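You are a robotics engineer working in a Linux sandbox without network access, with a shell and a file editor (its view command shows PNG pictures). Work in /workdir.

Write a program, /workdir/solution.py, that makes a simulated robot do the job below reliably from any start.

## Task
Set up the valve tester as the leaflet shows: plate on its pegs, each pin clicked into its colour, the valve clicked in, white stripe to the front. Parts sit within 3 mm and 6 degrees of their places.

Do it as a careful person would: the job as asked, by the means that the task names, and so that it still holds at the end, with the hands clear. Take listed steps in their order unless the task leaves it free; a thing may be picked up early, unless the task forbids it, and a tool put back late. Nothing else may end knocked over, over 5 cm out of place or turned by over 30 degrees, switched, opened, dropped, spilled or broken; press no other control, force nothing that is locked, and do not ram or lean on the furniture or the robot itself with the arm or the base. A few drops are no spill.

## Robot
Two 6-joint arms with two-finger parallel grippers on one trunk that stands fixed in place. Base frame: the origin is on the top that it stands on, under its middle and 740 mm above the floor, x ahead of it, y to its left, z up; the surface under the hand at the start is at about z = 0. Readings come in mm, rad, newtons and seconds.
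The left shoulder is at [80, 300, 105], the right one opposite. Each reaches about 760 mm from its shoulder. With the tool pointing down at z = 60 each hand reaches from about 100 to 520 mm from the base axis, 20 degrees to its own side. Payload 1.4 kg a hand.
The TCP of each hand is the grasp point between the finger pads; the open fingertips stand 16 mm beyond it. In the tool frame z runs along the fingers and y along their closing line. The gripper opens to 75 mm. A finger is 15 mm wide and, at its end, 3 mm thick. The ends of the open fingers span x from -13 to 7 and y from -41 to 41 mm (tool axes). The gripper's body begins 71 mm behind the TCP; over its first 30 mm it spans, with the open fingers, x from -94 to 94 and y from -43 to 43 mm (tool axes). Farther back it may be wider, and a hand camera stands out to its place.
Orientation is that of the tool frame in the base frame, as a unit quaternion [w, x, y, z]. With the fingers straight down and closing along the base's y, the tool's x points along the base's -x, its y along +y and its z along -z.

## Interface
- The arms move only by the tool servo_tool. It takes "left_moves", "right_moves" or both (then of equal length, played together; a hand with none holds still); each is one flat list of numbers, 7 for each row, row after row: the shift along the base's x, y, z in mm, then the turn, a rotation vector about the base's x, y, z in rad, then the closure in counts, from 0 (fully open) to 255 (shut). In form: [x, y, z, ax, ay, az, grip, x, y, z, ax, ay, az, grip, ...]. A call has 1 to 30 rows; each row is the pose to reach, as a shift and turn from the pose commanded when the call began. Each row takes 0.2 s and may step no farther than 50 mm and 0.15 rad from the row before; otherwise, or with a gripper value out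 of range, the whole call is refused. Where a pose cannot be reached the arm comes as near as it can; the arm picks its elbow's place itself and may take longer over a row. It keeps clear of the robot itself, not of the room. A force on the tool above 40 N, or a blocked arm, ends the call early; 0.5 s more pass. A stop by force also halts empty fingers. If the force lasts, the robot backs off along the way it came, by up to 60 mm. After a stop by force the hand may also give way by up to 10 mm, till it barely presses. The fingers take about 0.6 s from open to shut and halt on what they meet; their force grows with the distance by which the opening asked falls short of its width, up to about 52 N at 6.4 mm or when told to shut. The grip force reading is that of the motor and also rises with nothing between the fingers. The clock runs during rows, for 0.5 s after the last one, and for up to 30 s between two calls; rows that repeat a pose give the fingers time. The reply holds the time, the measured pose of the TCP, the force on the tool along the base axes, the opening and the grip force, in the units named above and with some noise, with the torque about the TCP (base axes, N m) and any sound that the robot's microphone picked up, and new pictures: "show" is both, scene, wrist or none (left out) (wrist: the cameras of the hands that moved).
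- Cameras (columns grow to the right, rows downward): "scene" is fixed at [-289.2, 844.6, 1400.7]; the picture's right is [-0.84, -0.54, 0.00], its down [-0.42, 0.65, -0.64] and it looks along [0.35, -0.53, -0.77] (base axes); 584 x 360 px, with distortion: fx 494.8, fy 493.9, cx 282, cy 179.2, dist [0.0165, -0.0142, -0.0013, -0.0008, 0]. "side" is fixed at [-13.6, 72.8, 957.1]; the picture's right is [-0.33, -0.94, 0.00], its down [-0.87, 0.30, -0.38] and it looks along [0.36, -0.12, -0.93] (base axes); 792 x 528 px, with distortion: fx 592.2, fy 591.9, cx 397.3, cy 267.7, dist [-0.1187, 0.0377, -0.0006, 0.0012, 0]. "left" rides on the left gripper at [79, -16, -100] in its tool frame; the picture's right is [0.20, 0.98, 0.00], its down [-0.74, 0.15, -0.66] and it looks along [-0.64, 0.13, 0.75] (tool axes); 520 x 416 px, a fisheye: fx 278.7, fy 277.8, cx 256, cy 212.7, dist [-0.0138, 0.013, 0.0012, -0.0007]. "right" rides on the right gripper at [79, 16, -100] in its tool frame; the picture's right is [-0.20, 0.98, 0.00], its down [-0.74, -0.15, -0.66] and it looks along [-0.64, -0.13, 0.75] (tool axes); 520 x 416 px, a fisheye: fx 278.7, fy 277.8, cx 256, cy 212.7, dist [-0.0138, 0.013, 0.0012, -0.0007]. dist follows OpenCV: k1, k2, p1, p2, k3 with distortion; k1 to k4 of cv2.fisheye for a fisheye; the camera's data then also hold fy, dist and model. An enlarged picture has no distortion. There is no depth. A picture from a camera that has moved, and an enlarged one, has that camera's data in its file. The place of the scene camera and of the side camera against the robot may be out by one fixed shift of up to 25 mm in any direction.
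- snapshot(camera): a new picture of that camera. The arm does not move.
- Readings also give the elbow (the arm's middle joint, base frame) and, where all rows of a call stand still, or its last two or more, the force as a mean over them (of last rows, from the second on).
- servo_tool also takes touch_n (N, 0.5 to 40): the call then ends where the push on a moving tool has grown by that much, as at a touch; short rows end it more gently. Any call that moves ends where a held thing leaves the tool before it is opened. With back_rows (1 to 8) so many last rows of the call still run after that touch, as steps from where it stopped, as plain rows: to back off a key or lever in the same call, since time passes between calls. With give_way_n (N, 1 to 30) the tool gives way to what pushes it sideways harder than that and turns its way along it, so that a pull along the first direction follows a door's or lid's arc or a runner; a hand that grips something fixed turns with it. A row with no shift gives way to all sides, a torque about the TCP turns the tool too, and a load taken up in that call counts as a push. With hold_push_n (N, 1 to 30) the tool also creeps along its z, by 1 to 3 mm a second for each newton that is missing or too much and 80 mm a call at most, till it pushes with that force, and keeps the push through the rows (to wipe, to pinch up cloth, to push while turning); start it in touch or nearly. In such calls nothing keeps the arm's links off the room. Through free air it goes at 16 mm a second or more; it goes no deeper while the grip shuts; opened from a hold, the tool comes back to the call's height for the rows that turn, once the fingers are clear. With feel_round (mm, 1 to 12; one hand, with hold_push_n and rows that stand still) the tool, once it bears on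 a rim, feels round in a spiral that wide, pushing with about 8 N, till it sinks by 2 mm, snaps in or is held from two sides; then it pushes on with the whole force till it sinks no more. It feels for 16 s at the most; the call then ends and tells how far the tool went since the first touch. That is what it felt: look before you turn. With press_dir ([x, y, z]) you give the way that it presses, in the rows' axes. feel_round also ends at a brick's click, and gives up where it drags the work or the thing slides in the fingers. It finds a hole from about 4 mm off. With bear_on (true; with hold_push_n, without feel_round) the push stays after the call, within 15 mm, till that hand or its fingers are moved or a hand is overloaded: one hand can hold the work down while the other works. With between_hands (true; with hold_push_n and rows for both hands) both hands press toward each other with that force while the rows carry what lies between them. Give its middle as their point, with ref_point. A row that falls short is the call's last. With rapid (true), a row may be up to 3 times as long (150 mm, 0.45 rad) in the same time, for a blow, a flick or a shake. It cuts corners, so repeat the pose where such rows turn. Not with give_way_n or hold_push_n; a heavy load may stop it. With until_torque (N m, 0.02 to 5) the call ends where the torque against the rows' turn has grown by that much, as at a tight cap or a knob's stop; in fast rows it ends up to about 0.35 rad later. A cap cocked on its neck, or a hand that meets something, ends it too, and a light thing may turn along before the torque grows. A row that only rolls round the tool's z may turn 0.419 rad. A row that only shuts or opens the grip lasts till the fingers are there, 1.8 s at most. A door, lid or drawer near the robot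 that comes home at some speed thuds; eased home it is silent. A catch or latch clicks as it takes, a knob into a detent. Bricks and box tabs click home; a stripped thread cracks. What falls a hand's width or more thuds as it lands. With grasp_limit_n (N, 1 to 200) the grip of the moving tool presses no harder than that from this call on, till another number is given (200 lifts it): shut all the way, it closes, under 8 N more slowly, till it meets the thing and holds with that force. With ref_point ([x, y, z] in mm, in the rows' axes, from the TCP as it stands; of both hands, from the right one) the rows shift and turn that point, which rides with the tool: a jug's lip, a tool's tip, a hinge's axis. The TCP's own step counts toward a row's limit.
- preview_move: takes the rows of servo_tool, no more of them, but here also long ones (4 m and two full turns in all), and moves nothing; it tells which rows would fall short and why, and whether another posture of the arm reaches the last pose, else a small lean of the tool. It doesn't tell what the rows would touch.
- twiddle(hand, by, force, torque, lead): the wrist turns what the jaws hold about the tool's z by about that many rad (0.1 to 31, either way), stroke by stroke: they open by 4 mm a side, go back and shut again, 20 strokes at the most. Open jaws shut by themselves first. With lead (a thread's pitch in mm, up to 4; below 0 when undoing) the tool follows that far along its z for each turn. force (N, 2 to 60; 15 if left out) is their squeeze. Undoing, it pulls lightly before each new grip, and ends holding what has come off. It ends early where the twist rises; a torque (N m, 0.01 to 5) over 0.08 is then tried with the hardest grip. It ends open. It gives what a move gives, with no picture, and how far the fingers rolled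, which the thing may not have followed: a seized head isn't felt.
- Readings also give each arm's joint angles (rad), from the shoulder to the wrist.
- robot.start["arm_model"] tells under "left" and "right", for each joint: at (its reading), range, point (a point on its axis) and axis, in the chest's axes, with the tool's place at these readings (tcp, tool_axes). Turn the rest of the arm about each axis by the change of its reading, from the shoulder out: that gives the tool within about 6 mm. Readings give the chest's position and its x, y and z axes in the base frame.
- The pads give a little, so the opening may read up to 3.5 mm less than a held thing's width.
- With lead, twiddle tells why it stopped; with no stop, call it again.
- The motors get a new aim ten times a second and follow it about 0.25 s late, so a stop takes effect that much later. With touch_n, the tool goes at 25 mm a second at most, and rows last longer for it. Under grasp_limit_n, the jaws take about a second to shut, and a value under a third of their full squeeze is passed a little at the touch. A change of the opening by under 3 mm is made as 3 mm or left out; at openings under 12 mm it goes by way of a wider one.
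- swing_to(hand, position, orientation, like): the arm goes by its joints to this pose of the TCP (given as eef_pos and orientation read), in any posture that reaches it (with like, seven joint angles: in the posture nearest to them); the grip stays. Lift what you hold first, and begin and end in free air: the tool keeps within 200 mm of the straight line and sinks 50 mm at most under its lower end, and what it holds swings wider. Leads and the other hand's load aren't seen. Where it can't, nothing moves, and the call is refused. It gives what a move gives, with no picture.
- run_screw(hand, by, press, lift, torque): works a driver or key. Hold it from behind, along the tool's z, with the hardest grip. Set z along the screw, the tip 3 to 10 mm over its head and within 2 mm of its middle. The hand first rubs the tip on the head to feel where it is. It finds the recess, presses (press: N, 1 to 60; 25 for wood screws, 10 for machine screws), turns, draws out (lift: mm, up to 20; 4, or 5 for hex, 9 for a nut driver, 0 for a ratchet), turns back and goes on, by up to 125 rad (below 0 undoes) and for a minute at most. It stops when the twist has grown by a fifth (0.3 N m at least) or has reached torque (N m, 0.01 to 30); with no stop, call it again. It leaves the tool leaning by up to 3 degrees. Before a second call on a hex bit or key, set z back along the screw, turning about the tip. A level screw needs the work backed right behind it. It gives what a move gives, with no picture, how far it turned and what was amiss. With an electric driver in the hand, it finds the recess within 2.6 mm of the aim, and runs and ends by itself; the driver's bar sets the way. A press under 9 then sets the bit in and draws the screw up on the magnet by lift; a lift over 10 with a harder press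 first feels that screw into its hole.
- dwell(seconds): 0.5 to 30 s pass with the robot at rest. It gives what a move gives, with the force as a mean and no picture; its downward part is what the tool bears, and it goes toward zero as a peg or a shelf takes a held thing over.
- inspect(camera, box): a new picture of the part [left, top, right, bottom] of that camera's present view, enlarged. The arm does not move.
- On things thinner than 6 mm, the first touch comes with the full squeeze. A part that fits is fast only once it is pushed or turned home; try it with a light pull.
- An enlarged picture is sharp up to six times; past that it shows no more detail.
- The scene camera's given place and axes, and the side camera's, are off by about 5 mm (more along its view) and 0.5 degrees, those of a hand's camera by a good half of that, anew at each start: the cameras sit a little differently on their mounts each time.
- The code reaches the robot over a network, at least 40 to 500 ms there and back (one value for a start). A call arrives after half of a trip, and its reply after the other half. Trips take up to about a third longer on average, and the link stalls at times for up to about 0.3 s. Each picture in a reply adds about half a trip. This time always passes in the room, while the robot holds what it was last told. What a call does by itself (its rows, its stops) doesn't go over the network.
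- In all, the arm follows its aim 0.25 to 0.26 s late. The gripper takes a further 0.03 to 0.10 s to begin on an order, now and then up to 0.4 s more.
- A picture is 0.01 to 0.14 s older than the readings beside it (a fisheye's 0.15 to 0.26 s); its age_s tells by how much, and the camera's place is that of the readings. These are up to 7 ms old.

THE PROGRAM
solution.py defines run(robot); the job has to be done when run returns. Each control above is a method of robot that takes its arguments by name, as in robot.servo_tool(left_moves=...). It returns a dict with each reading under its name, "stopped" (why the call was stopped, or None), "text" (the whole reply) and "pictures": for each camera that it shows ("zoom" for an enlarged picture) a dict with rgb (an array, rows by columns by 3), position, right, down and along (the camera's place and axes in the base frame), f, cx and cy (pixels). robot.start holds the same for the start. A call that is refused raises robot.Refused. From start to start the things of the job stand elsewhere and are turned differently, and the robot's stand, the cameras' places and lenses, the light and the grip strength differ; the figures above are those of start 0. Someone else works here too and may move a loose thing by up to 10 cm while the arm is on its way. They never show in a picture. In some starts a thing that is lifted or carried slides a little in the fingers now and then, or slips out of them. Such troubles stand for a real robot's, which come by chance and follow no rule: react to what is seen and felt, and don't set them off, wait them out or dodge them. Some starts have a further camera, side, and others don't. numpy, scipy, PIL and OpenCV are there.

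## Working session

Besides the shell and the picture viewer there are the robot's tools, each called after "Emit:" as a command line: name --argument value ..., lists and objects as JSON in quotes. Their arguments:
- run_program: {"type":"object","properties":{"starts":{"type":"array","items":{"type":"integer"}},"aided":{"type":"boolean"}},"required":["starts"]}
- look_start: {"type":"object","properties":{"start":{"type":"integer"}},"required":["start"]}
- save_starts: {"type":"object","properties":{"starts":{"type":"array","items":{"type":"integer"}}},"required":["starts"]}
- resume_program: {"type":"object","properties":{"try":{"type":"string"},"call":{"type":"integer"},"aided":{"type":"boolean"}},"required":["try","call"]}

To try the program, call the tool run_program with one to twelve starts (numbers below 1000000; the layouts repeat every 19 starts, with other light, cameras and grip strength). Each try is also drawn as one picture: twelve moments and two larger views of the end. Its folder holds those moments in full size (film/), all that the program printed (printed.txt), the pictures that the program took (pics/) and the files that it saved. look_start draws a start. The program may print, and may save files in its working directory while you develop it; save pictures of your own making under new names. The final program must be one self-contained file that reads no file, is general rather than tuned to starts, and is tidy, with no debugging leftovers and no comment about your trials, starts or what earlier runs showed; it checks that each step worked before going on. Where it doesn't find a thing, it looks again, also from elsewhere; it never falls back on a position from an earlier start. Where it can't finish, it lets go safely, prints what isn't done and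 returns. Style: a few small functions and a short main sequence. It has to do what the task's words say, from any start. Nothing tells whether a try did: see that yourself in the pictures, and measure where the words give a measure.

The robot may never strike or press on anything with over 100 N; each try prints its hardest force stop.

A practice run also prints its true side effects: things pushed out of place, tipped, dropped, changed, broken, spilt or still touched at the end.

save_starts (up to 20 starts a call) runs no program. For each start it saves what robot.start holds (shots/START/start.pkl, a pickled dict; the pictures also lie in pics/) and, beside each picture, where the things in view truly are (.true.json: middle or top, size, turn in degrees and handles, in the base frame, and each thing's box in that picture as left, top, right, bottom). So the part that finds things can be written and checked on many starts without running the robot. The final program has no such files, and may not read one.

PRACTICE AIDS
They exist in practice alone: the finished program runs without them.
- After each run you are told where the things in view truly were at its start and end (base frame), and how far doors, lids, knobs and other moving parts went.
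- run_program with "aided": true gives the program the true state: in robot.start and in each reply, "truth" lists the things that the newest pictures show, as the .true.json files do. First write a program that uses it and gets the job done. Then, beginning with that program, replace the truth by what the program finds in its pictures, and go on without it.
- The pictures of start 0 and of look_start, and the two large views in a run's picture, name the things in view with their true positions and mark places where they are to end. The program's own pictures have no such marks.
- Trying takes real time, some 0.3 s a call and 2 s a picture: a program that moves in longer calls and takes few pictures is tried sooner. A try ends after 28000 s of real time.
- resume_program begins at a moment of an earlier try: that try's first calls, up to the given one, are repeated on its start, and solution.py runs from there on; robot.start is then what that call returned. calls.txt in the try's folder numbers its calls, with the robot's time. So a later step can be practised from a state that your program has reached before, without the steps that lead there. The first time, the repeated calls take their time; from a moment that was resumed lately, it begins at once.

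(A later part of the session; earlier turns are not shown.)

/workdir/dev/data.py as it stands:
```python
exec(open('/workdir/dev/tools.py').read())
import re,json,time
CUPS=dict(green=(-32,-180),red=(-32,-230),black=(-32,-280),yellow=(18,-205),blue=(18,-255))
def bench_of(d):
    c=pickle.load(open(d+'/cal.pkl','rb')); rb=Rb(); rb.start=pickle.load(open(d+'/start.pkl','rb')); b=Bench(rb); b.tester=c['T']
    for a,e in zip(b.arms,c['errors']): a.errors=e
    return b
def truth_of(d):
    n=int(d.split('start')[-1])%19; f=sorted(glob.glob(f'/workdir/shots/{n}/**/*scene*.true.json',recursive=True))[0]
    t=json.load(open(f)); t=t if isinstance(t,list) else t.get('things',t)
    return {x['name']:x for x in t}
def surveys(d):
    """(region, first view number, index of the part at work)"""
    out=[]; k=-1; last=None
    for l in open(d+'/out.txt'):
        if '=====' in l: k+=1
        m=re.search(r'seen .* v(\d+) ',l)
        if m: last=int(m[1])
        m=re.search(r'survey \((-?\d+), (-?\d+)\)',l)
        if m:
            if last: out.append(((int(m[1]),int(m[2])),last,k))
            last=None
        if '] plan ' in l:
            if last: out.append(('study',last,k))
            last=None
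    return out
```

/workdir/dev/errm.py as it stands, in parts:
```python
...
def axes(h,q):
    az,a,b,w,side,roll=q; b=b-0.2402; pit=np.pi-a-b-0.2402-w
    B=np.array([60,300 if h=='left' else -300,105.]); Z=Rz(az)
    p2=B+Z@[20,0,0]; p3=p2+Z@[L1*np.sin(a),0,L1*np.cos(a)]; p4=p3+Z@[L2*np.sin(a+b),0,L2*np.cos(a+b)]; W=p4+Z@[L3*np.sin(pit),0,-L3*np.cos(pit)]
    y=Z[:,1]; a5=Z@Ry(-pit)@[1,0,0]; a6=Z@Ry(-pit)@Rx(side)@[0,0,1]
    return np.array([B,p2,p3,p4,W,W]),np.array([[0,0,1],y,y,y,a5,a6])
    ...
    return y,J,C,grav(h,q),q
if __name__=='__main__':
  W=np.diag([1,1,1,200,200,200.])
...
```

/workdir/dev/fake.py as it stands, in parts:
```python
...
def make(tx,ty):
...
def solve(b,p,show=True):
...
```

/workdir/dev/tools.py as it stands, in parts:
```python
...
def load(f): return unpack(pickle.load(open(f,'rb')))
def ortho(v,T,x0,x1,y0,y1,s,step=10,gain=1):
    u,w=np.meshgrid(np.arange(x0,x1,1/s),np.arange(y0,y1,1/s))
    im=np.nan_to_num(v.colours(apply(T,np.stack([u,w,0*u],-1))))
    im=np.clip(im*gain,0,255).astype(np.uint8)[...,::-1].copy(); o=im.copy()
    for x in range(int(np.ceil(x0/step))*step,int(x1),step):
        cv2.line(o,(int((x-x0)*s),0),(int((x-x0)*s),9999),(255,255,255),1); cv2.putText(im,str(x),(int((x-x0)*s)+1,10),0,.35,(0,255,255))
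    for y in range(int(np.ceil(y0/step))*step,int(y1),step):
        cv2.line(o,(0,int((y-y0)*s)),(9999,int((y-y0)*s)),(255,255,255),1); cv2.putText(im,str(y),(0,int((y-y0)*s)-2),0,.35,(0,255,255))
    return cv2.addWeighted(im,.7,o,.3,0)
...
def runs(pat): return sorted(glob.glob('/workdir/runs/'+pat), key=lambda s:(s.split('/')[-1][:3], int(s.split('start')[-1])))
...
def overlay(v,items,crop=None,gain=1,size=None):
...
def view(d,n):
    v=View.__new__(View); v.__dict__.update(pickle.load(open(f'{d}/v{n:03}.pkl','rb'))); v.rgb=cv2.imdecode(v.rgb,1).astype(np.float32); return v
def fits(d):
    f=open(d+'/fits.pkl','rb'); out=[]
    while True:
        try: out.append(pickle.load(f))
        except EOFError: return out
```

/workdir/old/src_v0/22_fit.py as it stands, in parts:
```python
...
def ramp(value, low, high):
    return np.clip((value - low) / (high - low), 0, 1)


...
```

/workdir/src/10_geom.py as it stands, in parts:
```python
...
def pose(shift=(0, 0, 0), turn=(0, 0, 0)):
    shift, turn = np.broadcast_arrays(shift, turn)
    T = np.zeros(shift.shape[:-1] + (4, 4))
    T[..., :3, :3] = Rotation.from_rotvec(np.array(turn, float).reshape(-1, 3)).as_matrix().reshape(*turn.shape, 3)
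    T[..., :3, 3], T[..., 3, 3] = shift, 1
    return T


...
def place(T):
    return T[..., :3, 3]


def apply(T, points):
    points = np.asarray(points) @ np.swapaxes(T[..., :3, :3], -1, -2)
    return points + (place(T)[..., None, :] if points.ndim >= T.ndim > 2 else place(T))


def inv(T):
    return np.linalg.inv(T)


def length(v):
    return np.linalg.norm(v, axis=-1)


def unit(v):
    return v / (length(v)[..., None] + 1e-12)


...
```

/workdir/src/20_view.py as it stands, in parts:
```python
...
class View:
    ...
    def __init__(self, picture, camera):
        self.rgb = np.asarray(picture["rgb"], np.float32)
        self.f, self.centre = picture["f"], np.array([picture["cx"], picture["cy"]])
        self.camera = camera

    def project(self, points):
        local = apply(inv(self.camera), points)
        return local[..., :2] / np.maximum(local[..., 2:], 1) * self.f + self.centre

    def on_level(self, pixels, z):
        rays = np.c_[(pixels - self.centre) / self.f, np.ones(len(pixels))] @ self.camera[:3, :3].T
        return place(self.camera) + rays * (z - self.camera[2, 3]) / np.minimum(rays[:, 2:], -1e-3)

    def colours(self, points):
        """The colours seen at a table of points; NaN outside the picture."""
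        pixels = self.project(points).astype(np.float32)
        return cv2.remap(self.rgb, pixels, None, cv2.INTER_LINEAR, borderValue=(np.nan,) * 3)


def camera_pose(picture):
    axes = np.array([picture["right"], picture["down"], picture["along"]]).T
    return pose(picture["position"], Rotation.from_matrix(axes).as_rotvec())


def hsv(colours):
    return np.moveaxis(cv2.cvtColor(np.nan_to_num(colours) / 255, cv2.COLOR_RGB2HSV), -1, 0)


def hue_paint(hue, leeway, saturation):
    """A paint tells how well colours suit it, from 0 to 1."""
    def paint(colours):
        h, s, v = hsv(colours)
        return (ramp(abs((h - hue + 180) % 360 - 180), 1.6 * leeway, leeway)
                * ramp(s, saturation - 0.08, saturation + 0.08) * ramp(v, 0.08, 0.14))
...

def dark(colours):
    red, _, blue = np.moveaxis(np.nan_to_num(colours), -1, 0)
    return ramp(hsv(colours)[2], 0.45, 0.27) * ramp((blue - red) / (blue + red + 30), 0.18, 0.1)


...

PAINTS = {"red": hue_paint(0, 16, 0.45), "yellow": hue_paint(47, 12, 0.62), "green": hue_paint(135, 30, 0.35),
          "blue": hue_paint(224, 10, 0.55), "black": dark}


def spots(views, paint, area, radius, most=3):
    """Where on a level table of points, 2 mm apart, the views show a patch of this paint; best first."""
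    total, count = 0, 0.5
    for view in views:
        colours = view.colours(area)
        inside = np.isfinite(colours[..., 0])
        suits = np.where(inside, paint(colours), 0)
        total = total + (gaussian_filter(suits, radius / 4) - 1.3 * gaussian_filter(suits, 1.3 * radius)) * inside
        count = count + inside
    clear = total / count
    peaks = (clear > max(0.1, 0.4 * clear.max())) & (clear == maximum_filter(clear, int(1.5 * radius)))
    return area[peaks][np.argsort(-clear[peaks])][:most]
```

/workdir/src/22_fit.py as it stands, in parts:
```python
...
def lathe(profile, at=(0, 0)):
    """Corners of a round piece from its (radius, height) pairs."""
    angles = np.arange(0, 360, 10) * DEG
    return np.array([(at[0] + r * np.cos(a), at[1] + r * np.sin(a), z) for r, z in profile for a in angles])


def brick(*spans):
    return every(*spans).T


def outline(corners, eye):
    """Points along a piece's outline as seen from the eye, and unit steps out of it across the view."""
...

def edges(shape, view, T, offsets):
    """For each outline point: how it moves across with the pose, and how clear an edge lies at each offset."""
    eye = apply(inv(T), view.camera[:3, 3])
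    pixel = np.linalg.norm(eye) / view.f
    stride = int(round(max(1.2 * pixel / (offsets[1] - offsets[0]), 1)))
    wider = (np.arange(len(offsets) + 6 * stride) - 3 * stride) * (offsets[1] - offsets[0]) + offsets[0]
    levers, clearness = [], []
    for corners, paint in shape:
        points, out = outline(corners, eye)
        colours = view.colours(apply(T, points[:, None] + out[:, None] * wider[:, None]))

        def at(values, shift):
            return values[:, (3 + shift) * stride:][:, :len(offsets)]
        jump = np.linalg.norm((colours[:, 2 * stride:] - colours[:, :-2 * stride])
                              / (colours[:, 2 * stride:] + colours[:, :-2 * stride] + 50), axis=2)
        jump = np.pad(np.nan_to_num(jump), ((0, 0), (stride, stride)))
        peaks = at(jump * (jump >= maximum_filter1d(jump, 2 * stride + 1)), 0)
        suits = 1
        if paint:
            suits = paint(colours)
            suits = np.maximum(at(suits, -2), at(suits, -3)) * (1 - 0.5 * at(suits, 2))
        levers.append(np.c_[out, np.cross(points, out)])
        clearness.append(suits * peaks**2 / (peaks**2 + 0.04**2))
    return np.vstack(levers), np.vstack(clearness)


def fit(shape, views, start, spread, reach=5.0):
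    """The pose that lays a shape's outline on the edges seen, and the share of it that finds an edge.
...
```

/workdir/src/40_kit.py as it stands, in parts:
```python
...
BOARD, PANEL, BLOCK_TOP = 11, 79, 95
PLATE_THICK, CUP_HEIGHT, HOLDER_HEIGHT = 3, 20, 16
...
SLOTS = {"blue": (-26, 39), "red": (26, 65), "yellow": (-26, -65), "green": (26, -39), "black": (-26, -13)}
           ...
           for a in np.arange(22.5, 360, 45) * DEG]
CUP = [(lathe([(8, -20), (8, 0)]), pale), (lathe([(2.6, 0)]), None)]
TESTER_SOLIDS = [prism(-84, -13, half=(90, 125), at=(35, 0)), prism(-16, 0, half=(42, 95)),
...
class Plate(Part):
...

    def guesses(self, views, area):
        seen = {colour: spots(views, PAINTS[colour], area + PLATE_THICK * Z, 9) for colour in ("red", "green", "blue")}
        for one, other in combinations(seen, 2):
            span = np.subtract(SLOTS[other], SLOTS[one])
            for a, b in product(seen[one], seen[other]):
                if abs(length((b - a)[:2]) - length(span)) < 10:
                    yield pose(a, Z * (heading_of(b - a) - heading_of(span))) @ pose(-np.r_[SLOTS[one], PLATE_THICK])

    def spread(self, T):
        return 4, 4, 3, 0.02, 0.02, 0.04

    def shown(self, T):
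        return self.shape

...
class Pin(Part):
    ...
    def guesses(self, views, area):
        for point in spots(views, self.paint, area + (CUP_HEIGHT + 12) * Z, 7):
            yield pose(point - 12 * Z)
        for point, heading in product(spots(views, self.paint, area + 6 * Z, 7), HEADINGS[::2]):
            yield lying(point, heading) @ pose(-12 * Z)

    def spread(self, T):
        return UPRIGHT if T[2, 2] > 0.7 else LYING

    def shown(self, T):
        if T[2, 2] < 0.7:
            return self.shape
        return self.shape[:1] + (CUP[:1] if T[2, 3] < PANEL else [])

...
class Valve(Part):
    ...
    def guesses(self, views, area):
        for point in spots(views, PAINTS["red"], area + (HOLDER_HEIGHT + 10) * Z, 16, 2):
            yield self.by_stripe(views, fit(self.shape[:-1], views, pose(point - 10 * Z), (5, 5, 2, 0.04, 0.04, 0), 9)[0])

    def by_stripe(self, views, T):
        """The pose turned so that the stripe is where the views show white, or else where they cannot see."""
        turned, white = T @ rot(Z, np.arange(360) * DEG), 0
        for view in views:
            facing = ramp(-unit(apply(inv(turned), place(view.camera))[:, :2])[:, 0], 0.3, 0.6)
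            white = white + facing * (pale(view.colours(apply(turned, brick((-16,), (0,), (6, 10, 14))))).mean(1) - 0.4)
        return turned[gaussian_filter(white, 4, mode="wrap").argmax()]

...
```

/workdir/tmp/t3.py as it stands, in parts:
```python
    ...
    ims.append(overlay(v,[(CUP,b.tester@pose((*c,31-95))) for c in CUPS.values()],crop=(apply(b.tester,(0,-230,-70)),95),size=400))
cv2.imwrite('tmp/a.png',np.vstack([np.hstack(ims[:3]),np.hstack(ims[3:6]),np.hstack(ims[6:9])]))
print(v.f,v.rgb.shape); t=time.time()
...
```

```bash
cd /workdir && python3 - <<'E'
import re
p='src/20_view.py'; s=open(p).read()
a=s.index('def dark(colours)'); b=s.index('PAINTS =')
s=s[:a]+'''def blueness(colours):
    red, _, blue = np.moveaxis(np.nan_to_num(colours), -1, 0)
    return (blue - red) / (blue + red + 30)


def dark(colours):
    return ramp(hsv(colours)[2], 0.45, 0.27) * ramp(blueness(colours), 0.18, 0.1)


def brass(colours):
    red, green, blue = np.moveaxis(np.nan_to_num(colours), -1, 0)
    return 0.25 + 0.75 * ramp((np.minimum(red, green) - blue) / (blue + red + 30), -0.04, 0.06)


def pale(colours):
    _, s, v = hsv(colours)
    return ramp(s, 0.48, 0.34) * ramp(v, 0.12, 0.25) * ramp(blueness(colours), 0.09, 0.02)


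def white(colours):
    return pale(colours) * ramp(hsv(colours)[2], 0.35, 0.65)


'''+s[b:]
a=s.index('def spots(')
s=s[:a]+'''def spots(view, paint, area, radius, most=3):
    """Where on a level table of points, 2 mm apart, the view shows a patch of this paint; best first."""
    colours = view.colours(area)
    inside = np.isfinite(colours[..., 0])
    suits = np.where(inside, paint(colours), 0)
    clear = (gaussian_filter(suits, radius / 4) - 1.3 * gaussian_filter(suits, 1.3 * radius)) * inside
    peaks = (clear > max(0.12, 0.4 * clear.max())) & (clear == maximum_filter(clear, int(1.5 * radius)))
    return area[peaks][np.argsort(-clear[peaks])][:most]
'''
open(p,'w').write(s)
p='src/22_fit.py'; s=open(p).read()
s+='''

def search(shape, views, start, spread, tries):
    """The best of several fits, begun all round the start."""
    steps = np.random.default_rng(0).normal(size=(tries, 6)) * spread * (np.arange(tries) > 0)[:, None]
    return max((fit(shape, views, T, spread, 4) for T in start @ pose(steps[:, :3], steps[:, 3:])), key=lambda one: one[1])
'''
open(p,'w').write(s)
p='src/40_kit.py'; s=open(p).read()
s=s.replace('''CUP = [(lathe([(8, -20), (8, 0)]), pale), (lathe([(2.6, 0)]), None)]''','''CUP = [(lathe([(8, -20), (8, 0)]), pale), (lathe([(8, 0)]), white), (lathe([(2.6, 0)]), None)]''')
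s=s.replace('def guesses(self, views, area)','def guesses(self, view, area)').replace('spots(views,','spots(view,')
s=s.replace('self.by_stripe(views, fit(self.shape[:-1], views,','self.by_stripe([view], fit(self.shape[:-1], [view],')
open(p,'w').write(s)
E
cat > tmp/t5.py <<'E'
exec(open('/workdir/dev/data.py').read())
for d in runs('015*'):
    b=bench_of(d); S=surveys(d)
    for r,n,k in [[s for s in S if s[0]==w and s[2]<=3][-1] for w in ((10,-240),'study')]:
      for v in (view(d,n),view(d,n+1)):
        area=b.area(apply(b.tester,(10,-240,0)),150); area=np.where(area[...,2:]<PANEL-1,area,np.nan); row=[]
        for p in spots(v,white,area+CUP_HEIGHT*Z,7,10):
            T,sc=search(CUP,[v],pose(p),(2.5,2.5,.5,0,0,0),4); e=length(apply(inv(b.tester),place(T))[:2]-np.array(list(CUPS.values())))
            row.append((round(float(sc),2),int(e.argmin()),round(float(e.min()))))
        print(d[-3:],v.n,' '.join(f'{s}:{i}/{e}' if e<9 else f'({s})' for s,i,e in sorted(row)[::-1] if s>.15))
E
python3 tmp/t5.py
```

```text
t95 74 0.97:4/2 0.95:1/2 0.94:0/2 0.48:2/2 (0.43) (0.41) (0.22) (0.16)
t95 75 0.96:4/1 0.93:1/2 0.92:0/2 0.4:2/4 (0.19)
t95 76 0.59:3/1 0.38:0/1
t95 77 0.96:4/0 0.54:0/1 (0.22)
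t96 22 0.95:4/2 0.95:0/1 0.89:3/1 0.58:2/1 0.37:1/6 (0.21) (0.18) (0.16)
t96 23 0.96:3/1 0.96:0/1 0.94:4/1 0.45:2/6 0.44:1/4 (0.37) (0.22) (0.22)
t96 99 
t96 100 
t97 96 0.97:2/2 0.95:4/2 0.94:1/2 0.94:0/2 (0.35) 0.34:3/8 (0.17) (0.16)
t97 97 0.96:0/1 0.93:2/1 0.92:4/1 0.9:1/1 (0.33) (0.24) (0.21)
t97 98 0.95:4/0 0.22:0/1 (0.21)
t97 99 0.67:4/1 0.38:3/4 (0.22)
t98 250 0.97:4/2 0.96:1/3 0.94:2/2 0.47:3/5 0.45:0/6 (0.18) (0.17) (0.17)
t98 251 0.94:4/2 0.94:1/3 0.93:2/3 0.56:0/7 0.46:3/5 (0.27) (0.21)
t98 252 0.67:4/2 0.61:3/2
t98 253 0.97:4/0 (0.21)
t99 64 0.96:0/4 0.95:4/4 0.92:1/4 0.58:2/4 (0.49) (0.46) 0.45:3/5 (0.3) (0.2) (0.16)
t99 65 0.94:4/3 0.93:1/3 0.91:0/4 (0.4) (0.38) 0.35:3/7 (0.23) (0.21) (0.18)
t99 66 0.65:4/4 0.3:3/7 (0.21)
t99 67 0.95:4/1 0.59:3/2 (0.21)
101 98 0.87:4/1 0.51:2/6 0.49:0/2 0.42:3/1 (0.37) 0.36:1/7 (0.2) (0.16) (0.16)
101 99 0.92:4/2 0.48:2/5 0.44:1/1 0.41:0/2 (0.35) (0.31) (0.2) (0.17) (0.16)
101 67 0.89:4/3
101 68 0.81:4/1 0.33:2/1
102 121 0.91:4/1 0.85:1/1 0.84:3/1 0.51:0/2 0.44:2/7 (0.22) (0.19) (0.16)
102 122 0.94:4/1 0.93:1/1 0.84:3/1 0.45:2/6 (0.42) (0.32) (0.28) (0.21) (0.17) (0.16)
102 123 0.96:4/2 0.9:1/1 0.82:3/1 0.48:0/1
102 124 0.88:1/1 0.79:3/1 0.75:4/1
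104 54 0.92:4/2 0.86:0/2 0.43:2/6 0.43:1/7 0.41:3/3 (0.33) (0.32) (0.3) (0.23)
104 55 0.94:0/2 0.83:4/3 (0.35) (0.34) 0.32:1/6 (0.29) (0.29) (0.28) (0.19)
104 56 0.93:4/2 0.93:0/2 (0.32) 0.2:2/8
104 57 0.87:4/3 0.76:0/2 0.3:2/8 0.25:1/6 0.2:3/8
105 79 0.88:4/3 0.84:1/3 (0.51) (0.49) 0.47:2/2 0.47:0/5 (0.45) 0.45:3/7 (0.36) (0.22)
105 80 0.9:4/2 0.9:1/2 (0.41) 0.4:2/5 (0.35) 0.35:0/7 (0.25) (0.25) (0.18) (0.18)
105 81 0.85:4/1 0.4:1/2 0.29:3/7 (0.21)
105 82 0.82:4/2 0.63:3/3 0.3:1/3
106 68 0.95:2/1 0.94:4/1 0.93:1/1 0.92:0/1 (0.36) (0.24) (0.21) (0.2)
106 69 0.91:4/1 0.91:0/2 0.89:1/1 0.88:2/1 0.43:3/8 (0.23) (0.2)
106 70 0.29:3/6 (0.25) 0.24:0/1 0.21:4/3
106 71 0.95:4/1 0.56:3/0 0.52:0/0 (0.16)
```

```bash
cd /workdir && cat > tmp/t6.py <<'E'
exec(open('/workdir/dev/data.py').read())
out=[]
for d in runs('015*')[int(sys.argv[1])::2]:
    b=bench_of(d); S=surveys(d); tr=truth_of(d); tc=np.array(tr['card valve tester']['centre'])-(38,0,0); tc[2]=95
    seen=set()
    for r,n,k in S:
      if (r,max(k,1)) in seen or k>1: continue
      seen.add((r,max(k,1)))
      for v in (view(d,n),view(d,n+1)):
        if r=='study':
            if k<1: continue
            mid=v.on_level(np.array([[260.,260]]),20)[0]; area=b.area(mid,45)
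        else:
            area=b.area(apply(b.tester,(*r,0)),150)
            if abs(r[1])>125: area=np.where(area[...,2:]<PANEL-1,area,np.nan)
        for p in b.parts[1:6] if r!='study' else b.parts[1:2]:
            F=[fit(p.shown(T),[v],T,p.spread(T),8) for T in p.guesses(v,area)]
            t=apply(b.tester,np.array(tr[p.name]['centre'])-tc); up=tr[p.name]['centre'][2]>25
            ok=[length(apply(T,(0,0,2.5))[:2]-t[:2])<9 and (T[2,2]>.7)==up for T,s in F]
            for flag in (True,False):
                G=sorted([f for f,o in zip(F,ok) if o==flag],key=lambda f:-f[1])[:2]
                for T,s in G[:1 if flag else 2]: out.append((d,v.n,r,p.name,flag,up,T,s))
pickle.dump(out,open(f'tmp/pins{sys.argv[1]}.pkl','wb'))
E
time (OMP_NUM_THREADS=1 python3 tmp/t6.py 0 & OMP_NUM_THREADS=1 python3 tmp/t6.py 1; wait); cat > tmp/t7.py <<'E'
exec(open('/workdir/dev/data.py').read())
O=pickle.load(open('tmp/pins0.pkl','rb'))+pickle.load(open('tmp/pins1.pkl','rb'))
for c in SLOTS:
    for up in (True,False):
        print(c,'true','up' if up else 'ly',np.sort([o[7] for o in O if o[3].startswith(c) and o[4] and o[5]==up and o[2] in((10,-240),'study')])[:14])
    print(c,'false',np.sort([o[7] for o in O if o[3].startswith(c) and not o[4]])[::-1][:14])
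E
python3 tmp/t7.py
```

```text
blue true up [0.44 0.45 0.45 0.46 0.48 0.53 0.61 0.64 0.64 0.66 0.67 0.69]
blue true ly [0.13 0.2  0.23 0.29 0.46 0.53 0.73]
blue false [0.5  0.44 0.43 0.41 0.4  0.39 0.38 0.38 0.38 0.36 0.36 0.34 0.34 0.34]
red true up [0.57 0.68 0.72 0.75 0.76 0.77 0.78 0.78 0.79 0.79 0.8  0.8  0.8  0.82]
red true ly [0.58 0.69 0.79 0.87]
red false [0.63 0.63 0.62 0.61 0.61 0.61 0.59 0.58 0.57 0.51 0.49 0.48 0.48 0.48]
yellow true up [0.44 0.46 0.47 0.47 0.49 0.5  0.63 0.64 0.64 0.68 0.72 0.73 0.77 0.78]
yellow true ly [0.49 0.56 0.74 0.8 ]
yellow false [0.6  0.54 0.52 0.52 0.5  0.48 0.48 0.45 0.45 0.43 0.42 0.42 0.41 0.4 ]
green true up [0.48 0.61 0.68 0.71 0.72 0.76 0.81 0.82]
green true ly [0.41 0.48 0.51 0.59 0.61 0.61 0.62 0.65 0.67 0.68 0.7 ]
green false [0.6  0.6  0.59 0.52 0.52 0.48 0.48 0.48 0.47 0.47 0.46 0.45 0.44 0.44]
black true up [0.54 0.59 0.66 0.66 0.67 0.72 0.72 0.74 0.74 0.76 0.76 0.77 0.79 0.82]
black true ly [0.29 0.4  0.45 0.48 0.51]
black false [0.55 0.49 0.48 0.46 0.45 0.45 0.44 0.43 0.43 0.42 0.42 0.42 0.42 0.41]
real	1m17.469s
user	2m26.915s
sys	0m0.244s
```

```bash
cd /workdir && cat > tmp/t8.py <<'E'
exec(open('/workdir/dev/data.py').read())
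O=pickle.load(open('tmp/pins0.pkl','rb'))+pickle.load(open('tmp/pins1.pkl','rb'))
best={(o[0],o[1],o[3]):o[7] for o in O if o[4]}
lo=sorted([o for o in O if o[4] and o[2] in((10,-240),'study')],key=lambda o:o[7])[:14]
seen=set(); hi=[]
for o in sorted([o for o in O if not o[4] and o[7]>best.get((o[0],o[1],o[3]),0)-.03],key=lambda o:-o[7]):
    if o[:2]+o[3:4] not in seen: hi.append(o); seen.add(o[:2]+o[3:4])
ims=[]
for o in lo+hi[:21]:
    v=view(o[0],o[1]); p=Pin(o[3].split()[0]); im=overlay(v,[(p.shown(o[6]),o[6])],crop=(place(o[6]),36),size=170)
    cv2.putText(im,f'{o[0][-3:]}/{o[1]} {o[3][:3]} {o[7]:.2f}',(2,12),0,.42,(0,255,255) if o[4] else (0,0,255)); ims.append(im)
cv2.imwrite('tmp/a.png',np.vstack([np.hstack(ims[i:i+7]) for i in range(0,35,7)]))
E
python3 tmp/t8.py
```

```text
(no output)
```

View /workdir/tmp/a.png

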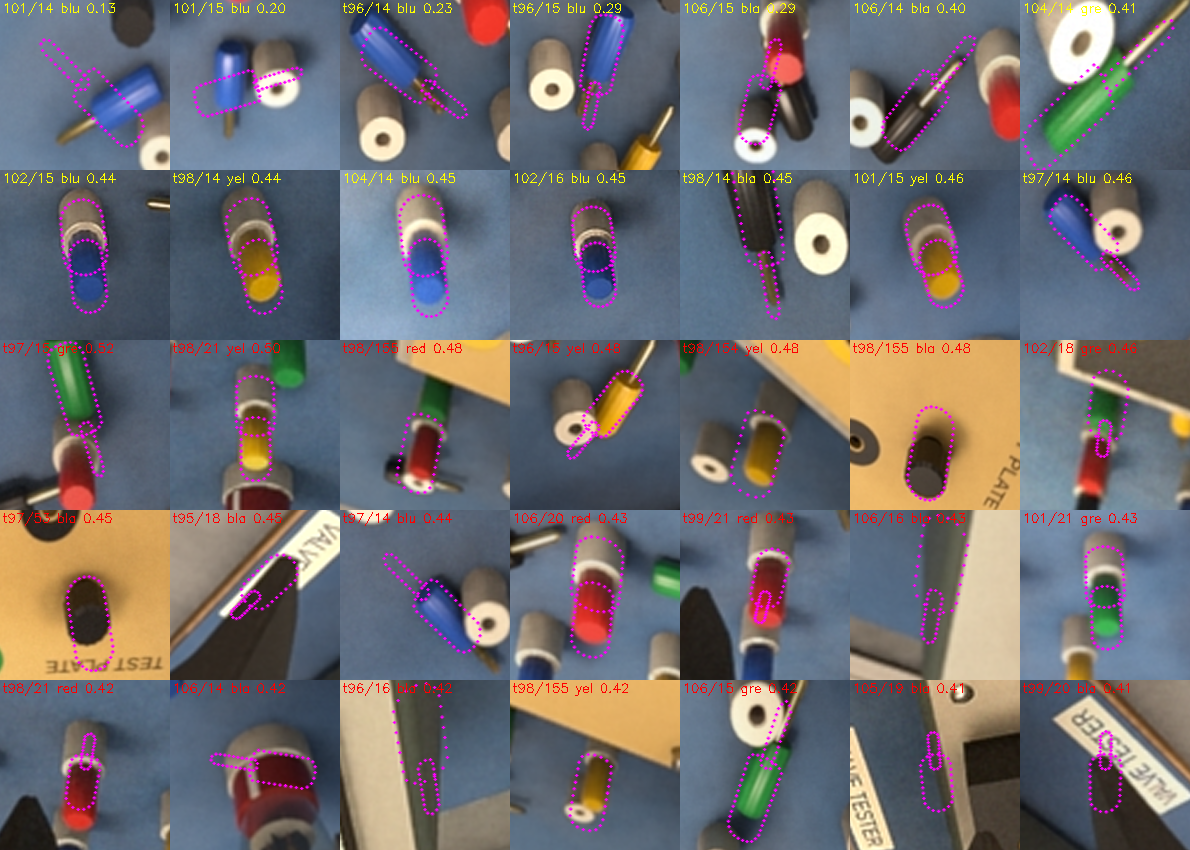

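```bash
cd /workdir && cp -r src old/src_015 && python3 - <<'E'
p='src/20_view.py'; s=open(p).read()
s=s.replace('''        self.camera = camera

''','''        self.camera, self.painted = camera, {}

''',1)
a=s.index('    def colours(self, points)'); b=s.index('def camera_pose')
s=s[:a]+'''    def sample(self, points, paint=None):
        """At a table of points: the colours (NaN outside the picture), and how well they suit a paint."""
        if paint not in self.painted:
            self.painted[paint] = np.dstack([self.rgb, paint(self.rgb) if paint else 0 * self.rgb[..., 0] + 1])
        values = cv2.remap(self.painted[paint], self.project(points).astype(np.float32), None, cv2.INTER_LINEAR,
                           borderValue=(np.nan, np.nan, np.nan, 0))
        return values[..., :3], values[..., 3]


'''+s[b:]
s=s.replace('np.nan_to_num(colours)','colours')
s=s.replace('''    colours = view.colours(area)
    inside = np.isfinite(colours[..., 0])
    suits = np.where(inside, paint(colours), 0)
    clear = (gaussian_filter(suits, radius / 4) - 1.3 * gaussian_filter(suits, 1.3 * radius)) * inside
''','''    suits = view.sample(area, paint)[1]
    clear = gaussian_filter(suits, radius / 4) - 1.3 * gaussian_filter(suits, 1.3 * radius)
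''')
s=s.replace('"blue": hue_paint(224, 10, 0.55)','"blue": hue_paint(222, 12, 0.5)')
open(p,'w').write(s)
p='src/22_fit.py'; s=open(p).read()
a=s.index('def edges(')
s=s[:a]+'''def contrast(one, other):
    return np.nan_to_num(length((one - other) / (one + other + 50)))


def likeness(shape, view, poses, width):
    """For many poses near the first: whether a border lies within the width of each outline point."""
    found = []
    for corners, paint in shape:
        points, out = outline(corners, apply(inv(poses[0]), place(view.camera)))
        inward = min(width, np.sort(np.ptp(corners, axis=0))[1] / 2)
        (inner, within), (outer, beyond) = (view.sample(apply(poses, points + far * out), paint) for far in (-inward, width))
        jump = contrast(inner, outer)
        found.append(within * (1 - 0.7 * beyond * bool(paint)) * jump**2 / (jump**2 + 0.1**2))
    return np.hstack(found)


def edges(shape, view, T, offsets):
    """For each outline point: how it moves across with the pose, and how clear an edge lies at each offset."""
    eye = apply(inv(T), place(view.camera))
    stride = int(round(max(1.2 * length(eye) / view.f / (offsets[1] - offsets[0]), 1)))
    wider = (np.arange(len(offsets) + 6 * stride) - 3 * stride) * (offsets[1] - offsets[0]) + offsets[0]
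    levers, clearness = [], []

    def at(values, shift):
        return values[:, (3 + shift) * stride:][:, :len(offsets)]
    for corners, paint in shape:
        points, out = outline(corners, eye)
        colours, suits = view.sample(apply(T, points[:, None] + out[:, None] * wider[:, None]), paint)
        jump = np.pad(contrast(colours[:, 2 * stride:], colours[:, :-2 * stride]), ((0, 0), (stride, stride)))
        peaks = at(jump * (jump >= maximum_filter1d(jump, 2 * stride + 1)), 0)
        suits = np.maximum(at(suits, -2), at(suits, -3)) * (1 - 0.5 * at(suits, 2) * bool(paint))
        levers.append(np.c_[out, np.cross(points, out)])
        clearness.append(suits * peaks**2 / (peaks**2 + 0.04**2))
    return np.vstack(levers), np.vstack(clearness)


def fit(shape, views, start, spread, trials=200):
    """The pose that lays a shape's outline on the edges seen, and the share of it that finds an edge.

    The spread tells how far the start may be out, along and about its own axes.
    """
    spread = np.maximum(spread, 1e-6)
    chance, step = np.random.default_rng(0), np.zeros(6)
    for scale, width in ((1, 2.2), (0.55, 1.5), (0.25, 1)):
        steps = step + chance.normal(size=(trials, 6)) * spread * scale * (np.arange(trials) > 0)[:, None]
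        scores = np.hstack([likeness(shape, view, start @ pose(steps[:, :3], steps[:, 3:]), width) for view in views])
        step = steps[np.argmax(scores.mean(1) - 0.003 * ((steps / spread)**2).sum(1))]
    finest = max(1.0, *(4 * length(place(view.camera) - place(start)) / view.f for view in views))
    for reach in np.geomspace(max(3, finest), finest, 3):
        offsets, T, move = np.linspace(-reach, reach, 61), start @ pose(step[:3], step[3:]), np.zeros(6)
        levers, clearness = map(np.vstack, zip(*(edges(shape, view, T, offsets) for view in views)))
        for width in reach * np.array([0.25, 0.2, 0.15, 0.12, 0.1, 0.1]):
            pull = clearness * np.exp(-0.5 * ((offsets - (levers @ move)[:, None]) / width)**2)
            targets, weights = pull @ offsets / (pull.sum(1) + 1e-9), pull.max(1) / (4 * width)**2
            move = np.linalg.solve(levers.T * weights @ levers + np.diag(spread**-2),
                                   levers.T * weights @ targets - step / spread**2)
        step = step + move
    close = abs(offsets - (levers @ move)[:, None]) < 0.2 + reach / 4
    return start @ pose(step[:3], step[3:]), (clearness * close).max(1).mean()
'''
open(p,'w').write(s)
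p='src/40_kit.py'; s=open(p).read()
s=s.replace("(5, 5, 2, 0.04, 0.04, 0), 9)[0]","(6, 6, 2, 0.04, 0.04, 0), 500)[0]")
s=s.replace("(pale(view.colours(apply(turned, brick((-16,), (0,), (6, 10, 14))))).mean(1) - 0.4)","(view.sample(apply(turned, brick((-16,), (0,), (6, 10, 14))), pale)[1].mean(1) - 0.4)")
open(p,'w').write(s)
p='dev/tools.py'; s=open(p).read()
s=s.replace("v.rgb=cv2.imdecode(v.rgb,1).astype(np.float32); return v","v.rgb=cv2.imdecode(v.rgb,1).astype(np.float32); v.painted={}; return v").replace("v.colours(apply(T,np.stack([u,w,0*u],-1)))","v.sample(apply(T,np.stack([u,w,0*u],-1)))[0]")
open(p,'w').write(s)
E
sed -i 's/p.spread(T),8)/p.spread(T),100)/' tmp/t6.py
time (OMP_NUM_THREADS=1 python3 tmp/t6.py 0 & OMP_NUM_THREADS=1 python3 tmp/t6.py 1; wait); python3 tmp/t7.py; python3 tmp/t8.py
```

```text
blue true up [0.56 0.58 0.64 0.65 0.66 0.66 0.67 0.67 0.68 0.68 0.7  0.73]
blue true ly [0.6  0.64 0.69 0.72 0.76 0.78 0.79]
blue false [0.56 0.54 0.54 0.49 0.48 0.45 0.45 0.44 0.43 0.43 0.41 0.4  0.38 0.37]
red true up [0.65 0.7  0.74 0.76 0.77 0.77 0.78 0.78 0.78 0.79 0.79 0.79 0.8  0.81]
red true ly [0.68 0.68 0.8  0.87]
red false [0.66 0.64 0.62 0.62 0.61 0.61 0.61 0.6  0.59 0.59 0.59 0.59 0.59 0.59]
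yellow true up [0.62 0.63 0.65 0.66 0.68 0.68 0.71 0.71 0.72 0.75 0.77 0.77 0.78 0.79]
yellow true ly [0.61 0.63 0.77 0.77]
yellow false [0.61 0.61 0.6  0.59 0.55 0.55 0.54 0.53 0.52 0.51 0.51 0.5  0.49 0.49]
green true up [0.64 0.7  0.7  0.73 0.74 0.77 0.8  0.82]
green true ly [0.52 0.54 0.56 0.59 0.6  0.6  0.65 0.66 0.68 0.78 0.8  0.85]
green false [0.72 0.7  0.62 0.62 0.6  0.59 0.58 0.57 0.57 0.52 0.52 0.51 0.51 0.5 ]
black true up [0.55 0.65 0.66 0.67 0.69 0.73 0.73 0.75 0.75 0.76 0.76 0.77 0.78 0.82]
black true ly [0.32 0.55 0.71 0.72 0.75]
black false [0.5  0.5  0.48 0.47 0.47 0.46 0.46 0.45 0.44 0.44 0.43 0.43 0.42 0.42]
real	1m38.363s
user	3m4.785s
sys	0m1.440s
```

View /workdir/tmp/a.png

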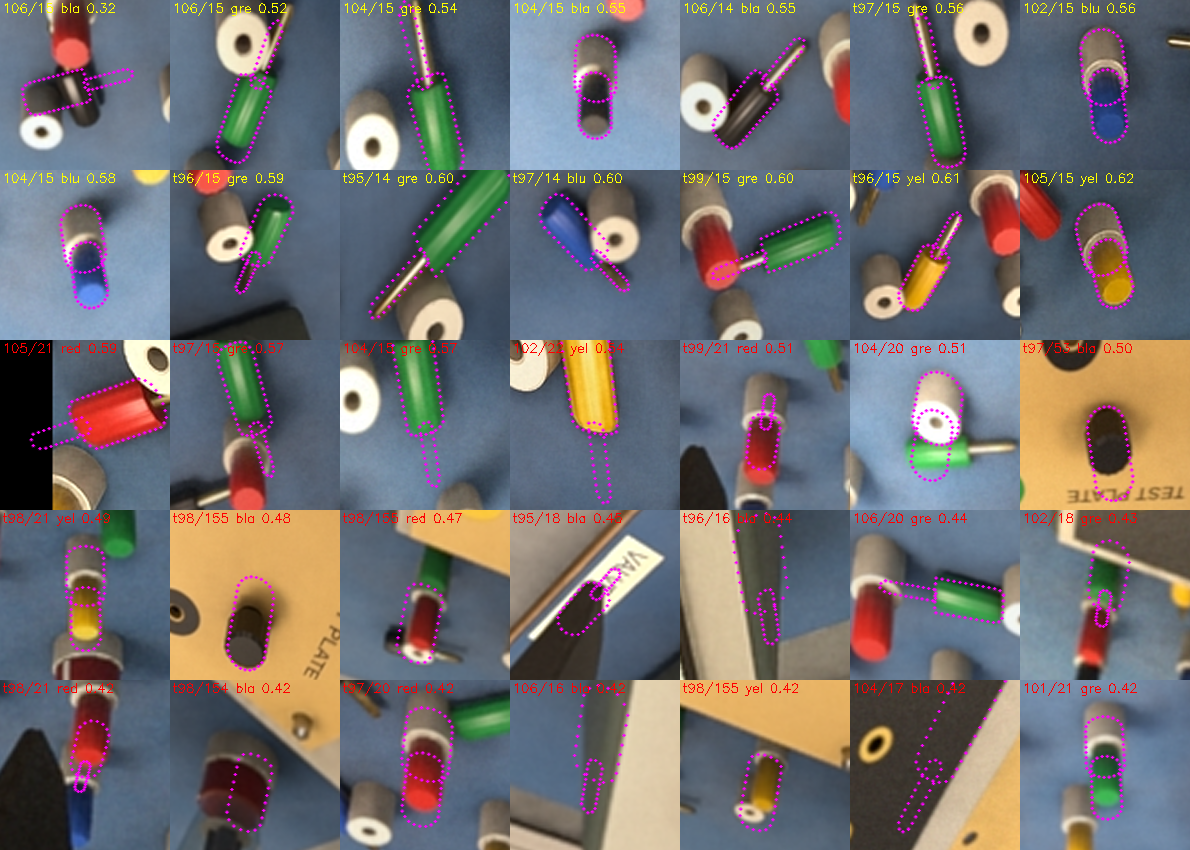

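```bash
cd /workdir && cat > tmp/t9.py <<'E'
exec(open('/workdir/dev/data.py').read())
rng=np.random.default_rng(1); parts={p.name:p for p in bench_of(runs('015*')[0]).parts}
tr=int(sys.argv[1]); res={}
for d in runs('015*'):
    F=fits(d); seen=set()
    for f in F:
        if f['caller']!='look_at_goal' or f['part']=='plate': continue
        v=view(d,f['views'][0][0]); v.camera=f['views'][0][1]
        if (f['part'],v.side) in seen: continue
        seen.add((f['part'],v.side)); p=parts[f['part']]; at=place(p.goal)
        lm=[(c-at,pt) for c,pt in p.landmark]; T0=f['start']@pose(at)
        ref,sc=max((fit(lm,[v],T0@pose(rng.normal(size=3)*2),(4,4,4,0,0,0),1500) for i in range(2)),key=lambda x:x[1]); bad=0; t=time.time()
        for i in range(4):
            T,s=fit(lm,[v],ref@pose(unit(rng.normal(size=3))*7),(4,4,4,0,0,0),tr)
            bad+=length(v.project(place(T))-v.project(place(ref)))*length(place(v.camera)-place(ref))/v.f>.5
        res.setdefault(f['part'],[]).append(f'{sc:.2f}'[1:]+'!'*bad)
print((time.time()-t)/4)
for k,x in res.items(): print(k,' '.join(x))
E
OMP_NUM_THREADS=1 python3 tmp/t9.py 400 > tmp/o1 & OMP_NUM_THREADS=1 python3 tmp/t9.py 1000; wait; cat tmp/o1
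```

```text
0.31165051460266113
blue pin .87 .99 .99 .80 .87 .96 .00 .81 .95 .63! .99 .99
yellow pin .79 .88 .80 .86 .80 .86 .80 .86! .81 .84!! .77 .69
green pin .99 .99 .00 .99 .99 .99 .99 .97! .99 .99
black pin .99 .99 .99 .97 .98 .98 .99 .95
valve .72 .91 .83 .87 .77 .87 .66 .81 .56 .70 .77 .91 .71 .79
red pin .99 .99 .99 .99 .95 .99 .99 .99 .99 .97 .99 .99
0.17464971542358398
blue pin .87 .99 .99 .80 .87 .96 .00 .81 .95 .63! .99 .99
yellow pin .79 .88 .80 .86! .80 .86 .80 .86! .81 .84!! .77 .69
green pin .99 .99 .00 .99 .99 .99 .99 .97! .99 .99
black pin .99 .99 .99 .97 .98 .98 .99 .95
valve .72 .91 .83 .87 .77 .87 .66 .81 .56 .70 .77 .91 .71 .79
red pin .99 .99 .99 .99 .95 .99 .99 .99 .99 .97 .99 .99
```

```bash
cd /workdir && cat > tmp/t10.py <<'E'
exec(open('/workdir/dev/data.py').read())
rng=np.random.default_rng(1); parts={p.name:p for p in bench_of(runs('015*')[0]).parts}
res={}; ims=[]
for d in runs('015*'):
    F=fits(d); seen=set()
    for f in F:
        if f['caller']!='measure' or f['part']=='plate' or f['part'] in seen: continue
        V=[view(d,n) for n,c in f['views']]
        for v,(n,c) in zip(V,f['views']): v.camera=c
        seen.add(f['part']); p=parts[f['part']]; sp=(3,3,4,.1,.1,.08*(p.name=='valve'))
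        ref,sc=max((fit(p.shape,V,f['result'][0],s,600) for s in (sp,p.in_hand)),key=lambda x:x[1]); bad=0; t=time.time()
        for i in range(3):
            T,s=fit(p.shape,V,ref@pose(unit(rng.normal(size=3))*6,unit(rng.normal(size=3)*(1,1,0))*.15),sp,600)
            bad+=length(apply(T,(0,0,-p.depth))-apply(ref,(0,0,-p.depth)))>.7
        res.setdefault(f['part'],[]).append(f'{sc:.2f}'[1:]+'!'*bad)
        if p.name!='valve' and (bad or sc<.33): ims.append(np.hstack([overlay(v,[(p.shape,ref)],crop=(place(ref),30),size=200) for v in V]))
print((time.time()-t)/3)
for k,x in res.items(): print(k,' '.join(x))
ims=(ims+[ims[0]*0]*12)[:12]
cv2.imwrite('tmp/a.png',np.vstack([np.hstack(ims[i:i+3]) for i in range(0,12,3)]))
E
python3 tmp/t10.py
```

```text
0.3121963342030843
blue pin .18!!! .15!!! .19!!! .14!!! .13!!! .20!!!
yellow pin .36!! .40!!! .41!!! .34!!! .43!!! .28!!!
green pin .28! .19!!! .17!!! .20!!! .23!!!
black pin .26!!! .38!!! .52!!! .48!!!
valve .49!! .56 .54 .45!! .55 .47!!! .50!!
red pin .45!! .37!!! .40!!! .30!!! .33!!! .33!!!
```

View /workdir/tmp/a.png

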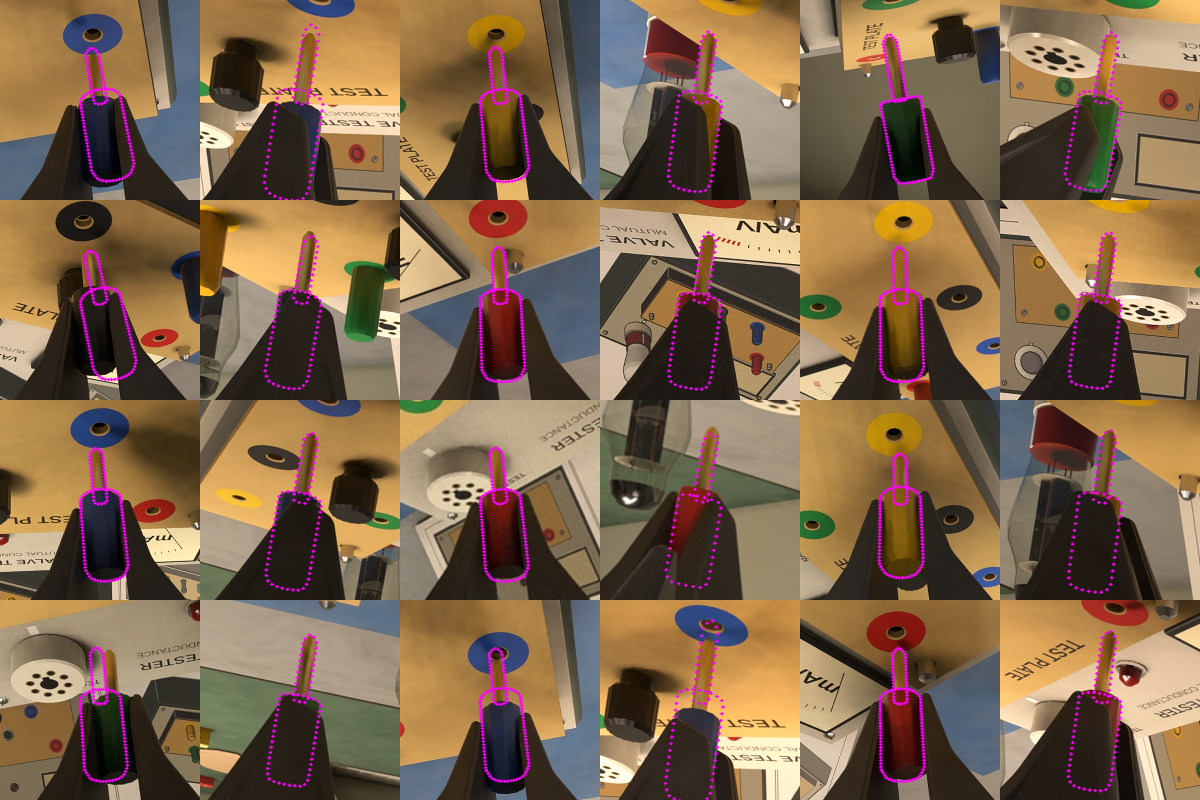

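```bash
cd /workdir && cat > tmp/t11.py <<'E'
exec(open('/workdir/dev/data.py').read())
rng=np.random.default_rng(1); parts={p.name:p for p in bench_of(runs('015*')[0]).parts}
cases=[]
for d in runs('015*')+runs('014*'):
    if d.endswith('98'): continue
    F=fits(d); seen={}
    for f in F:
        if f['caller']!='measure' or 'pin' not in f['part'] or seen.get(f['part'],0)>1: continue
        V=[view(d,n) for n,c in f['views']]
        for v,(n,c) in zip(V,f['views']): v.camera=c
        seen[f['part']]=seen.get(f['part'],0)+1
        cases.append((d,parts[f['part']],V,V[0].camera@inv(V[0].given)@V[0].tool,f['result'][0]))
def trial(make,sp,tr,show=None):
    rng=np.random.default_rng(1); out=[]; ims=[]
    for d,p,V,tool,ref in cases:
        held=inv(tool)@ref; sh=[(apply(held,c),pt) for c,pt in make(p)]
        R=[fit(sh,V,tool@pose(k*unit(rng.normal(size=3)*(1,.15,1))*5,Y*k*rng.choice((-.12,.12))),sp,tr) for k in (0,1,1,1)]
        tips=np.array([apply(T@held,(0,0,-19))-apply(ref,(0,0,-19)) for T,s in R]); bad=(length(tips[:,:2])>.8)|(abs(tips[:,2])>2.5)
        out.append((R[0][1],bad[0],bad[1:].sum()))
        if bad.any():
            T=R[bad.argmax()][0]; ims.append(np.hstack([overlay(v,[(sh,tool),(sh,T)],crop=(apply(ref,(0,0,-6)),22),size=200) for v in V])); cv2.putText(ims[-1],f'{d[-3:]} {V[0].n} {R[0][1]:.2f} {R[bad.argmax()][1]:.2f} {bad*1}',(2,12),0,.45,(0,255,255))
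    o=np.array(out); print(len(o),'score',np.percentile(o[:,0],(0,10,50)),'bad0',o[:,1].sum(),'bad',o[:,2].sum(),flush=True)
    if show:
        ims=(ims+[ims[0]*0]*12)[:12]; cv2.imwrite(show,np.vstack([np.hstack(ims[i:i+3]) for i in range(0,12,3)]))
shaft=lathe([(2,0),(2,-17),(.6,-19)])
if __name__=='__main__':
    sp=(3.5,.8,3.5,.015,.1,.015)
    if sys.argv[1]=='0':
        trial(lambda p:p.shape,sp,600); trial(lambda p:[(shaft,brass)],sp,600)
    else:
        trial(lambda p:[(shaft,brass),(lathe([(6,0)]),None)],sp,600,'tmp/a.png'); trial(lambda p:[(shaft,None),(lathe([(6,0)]),None)],sp,600)
E
OMP_NUM_THREADS=1 python3 tmp/t11.py 0 > tmp/o1 & OMP_NUM_THREADS=1 python3 tmp/t11.py 1; wait; cat tmp/o1
```

```text
64 score [0.39 0.5  0.57] bad0 20.0 bad 143.0
64 score [0.67 0.75 0.81] bad0 17.0 bad 112.0
64 score [0.1  0.15 0.32] bad0 24.0 bad 156.0
64 score [0.29 0.35 0.42] bad0 19.0 bad 168.0
```

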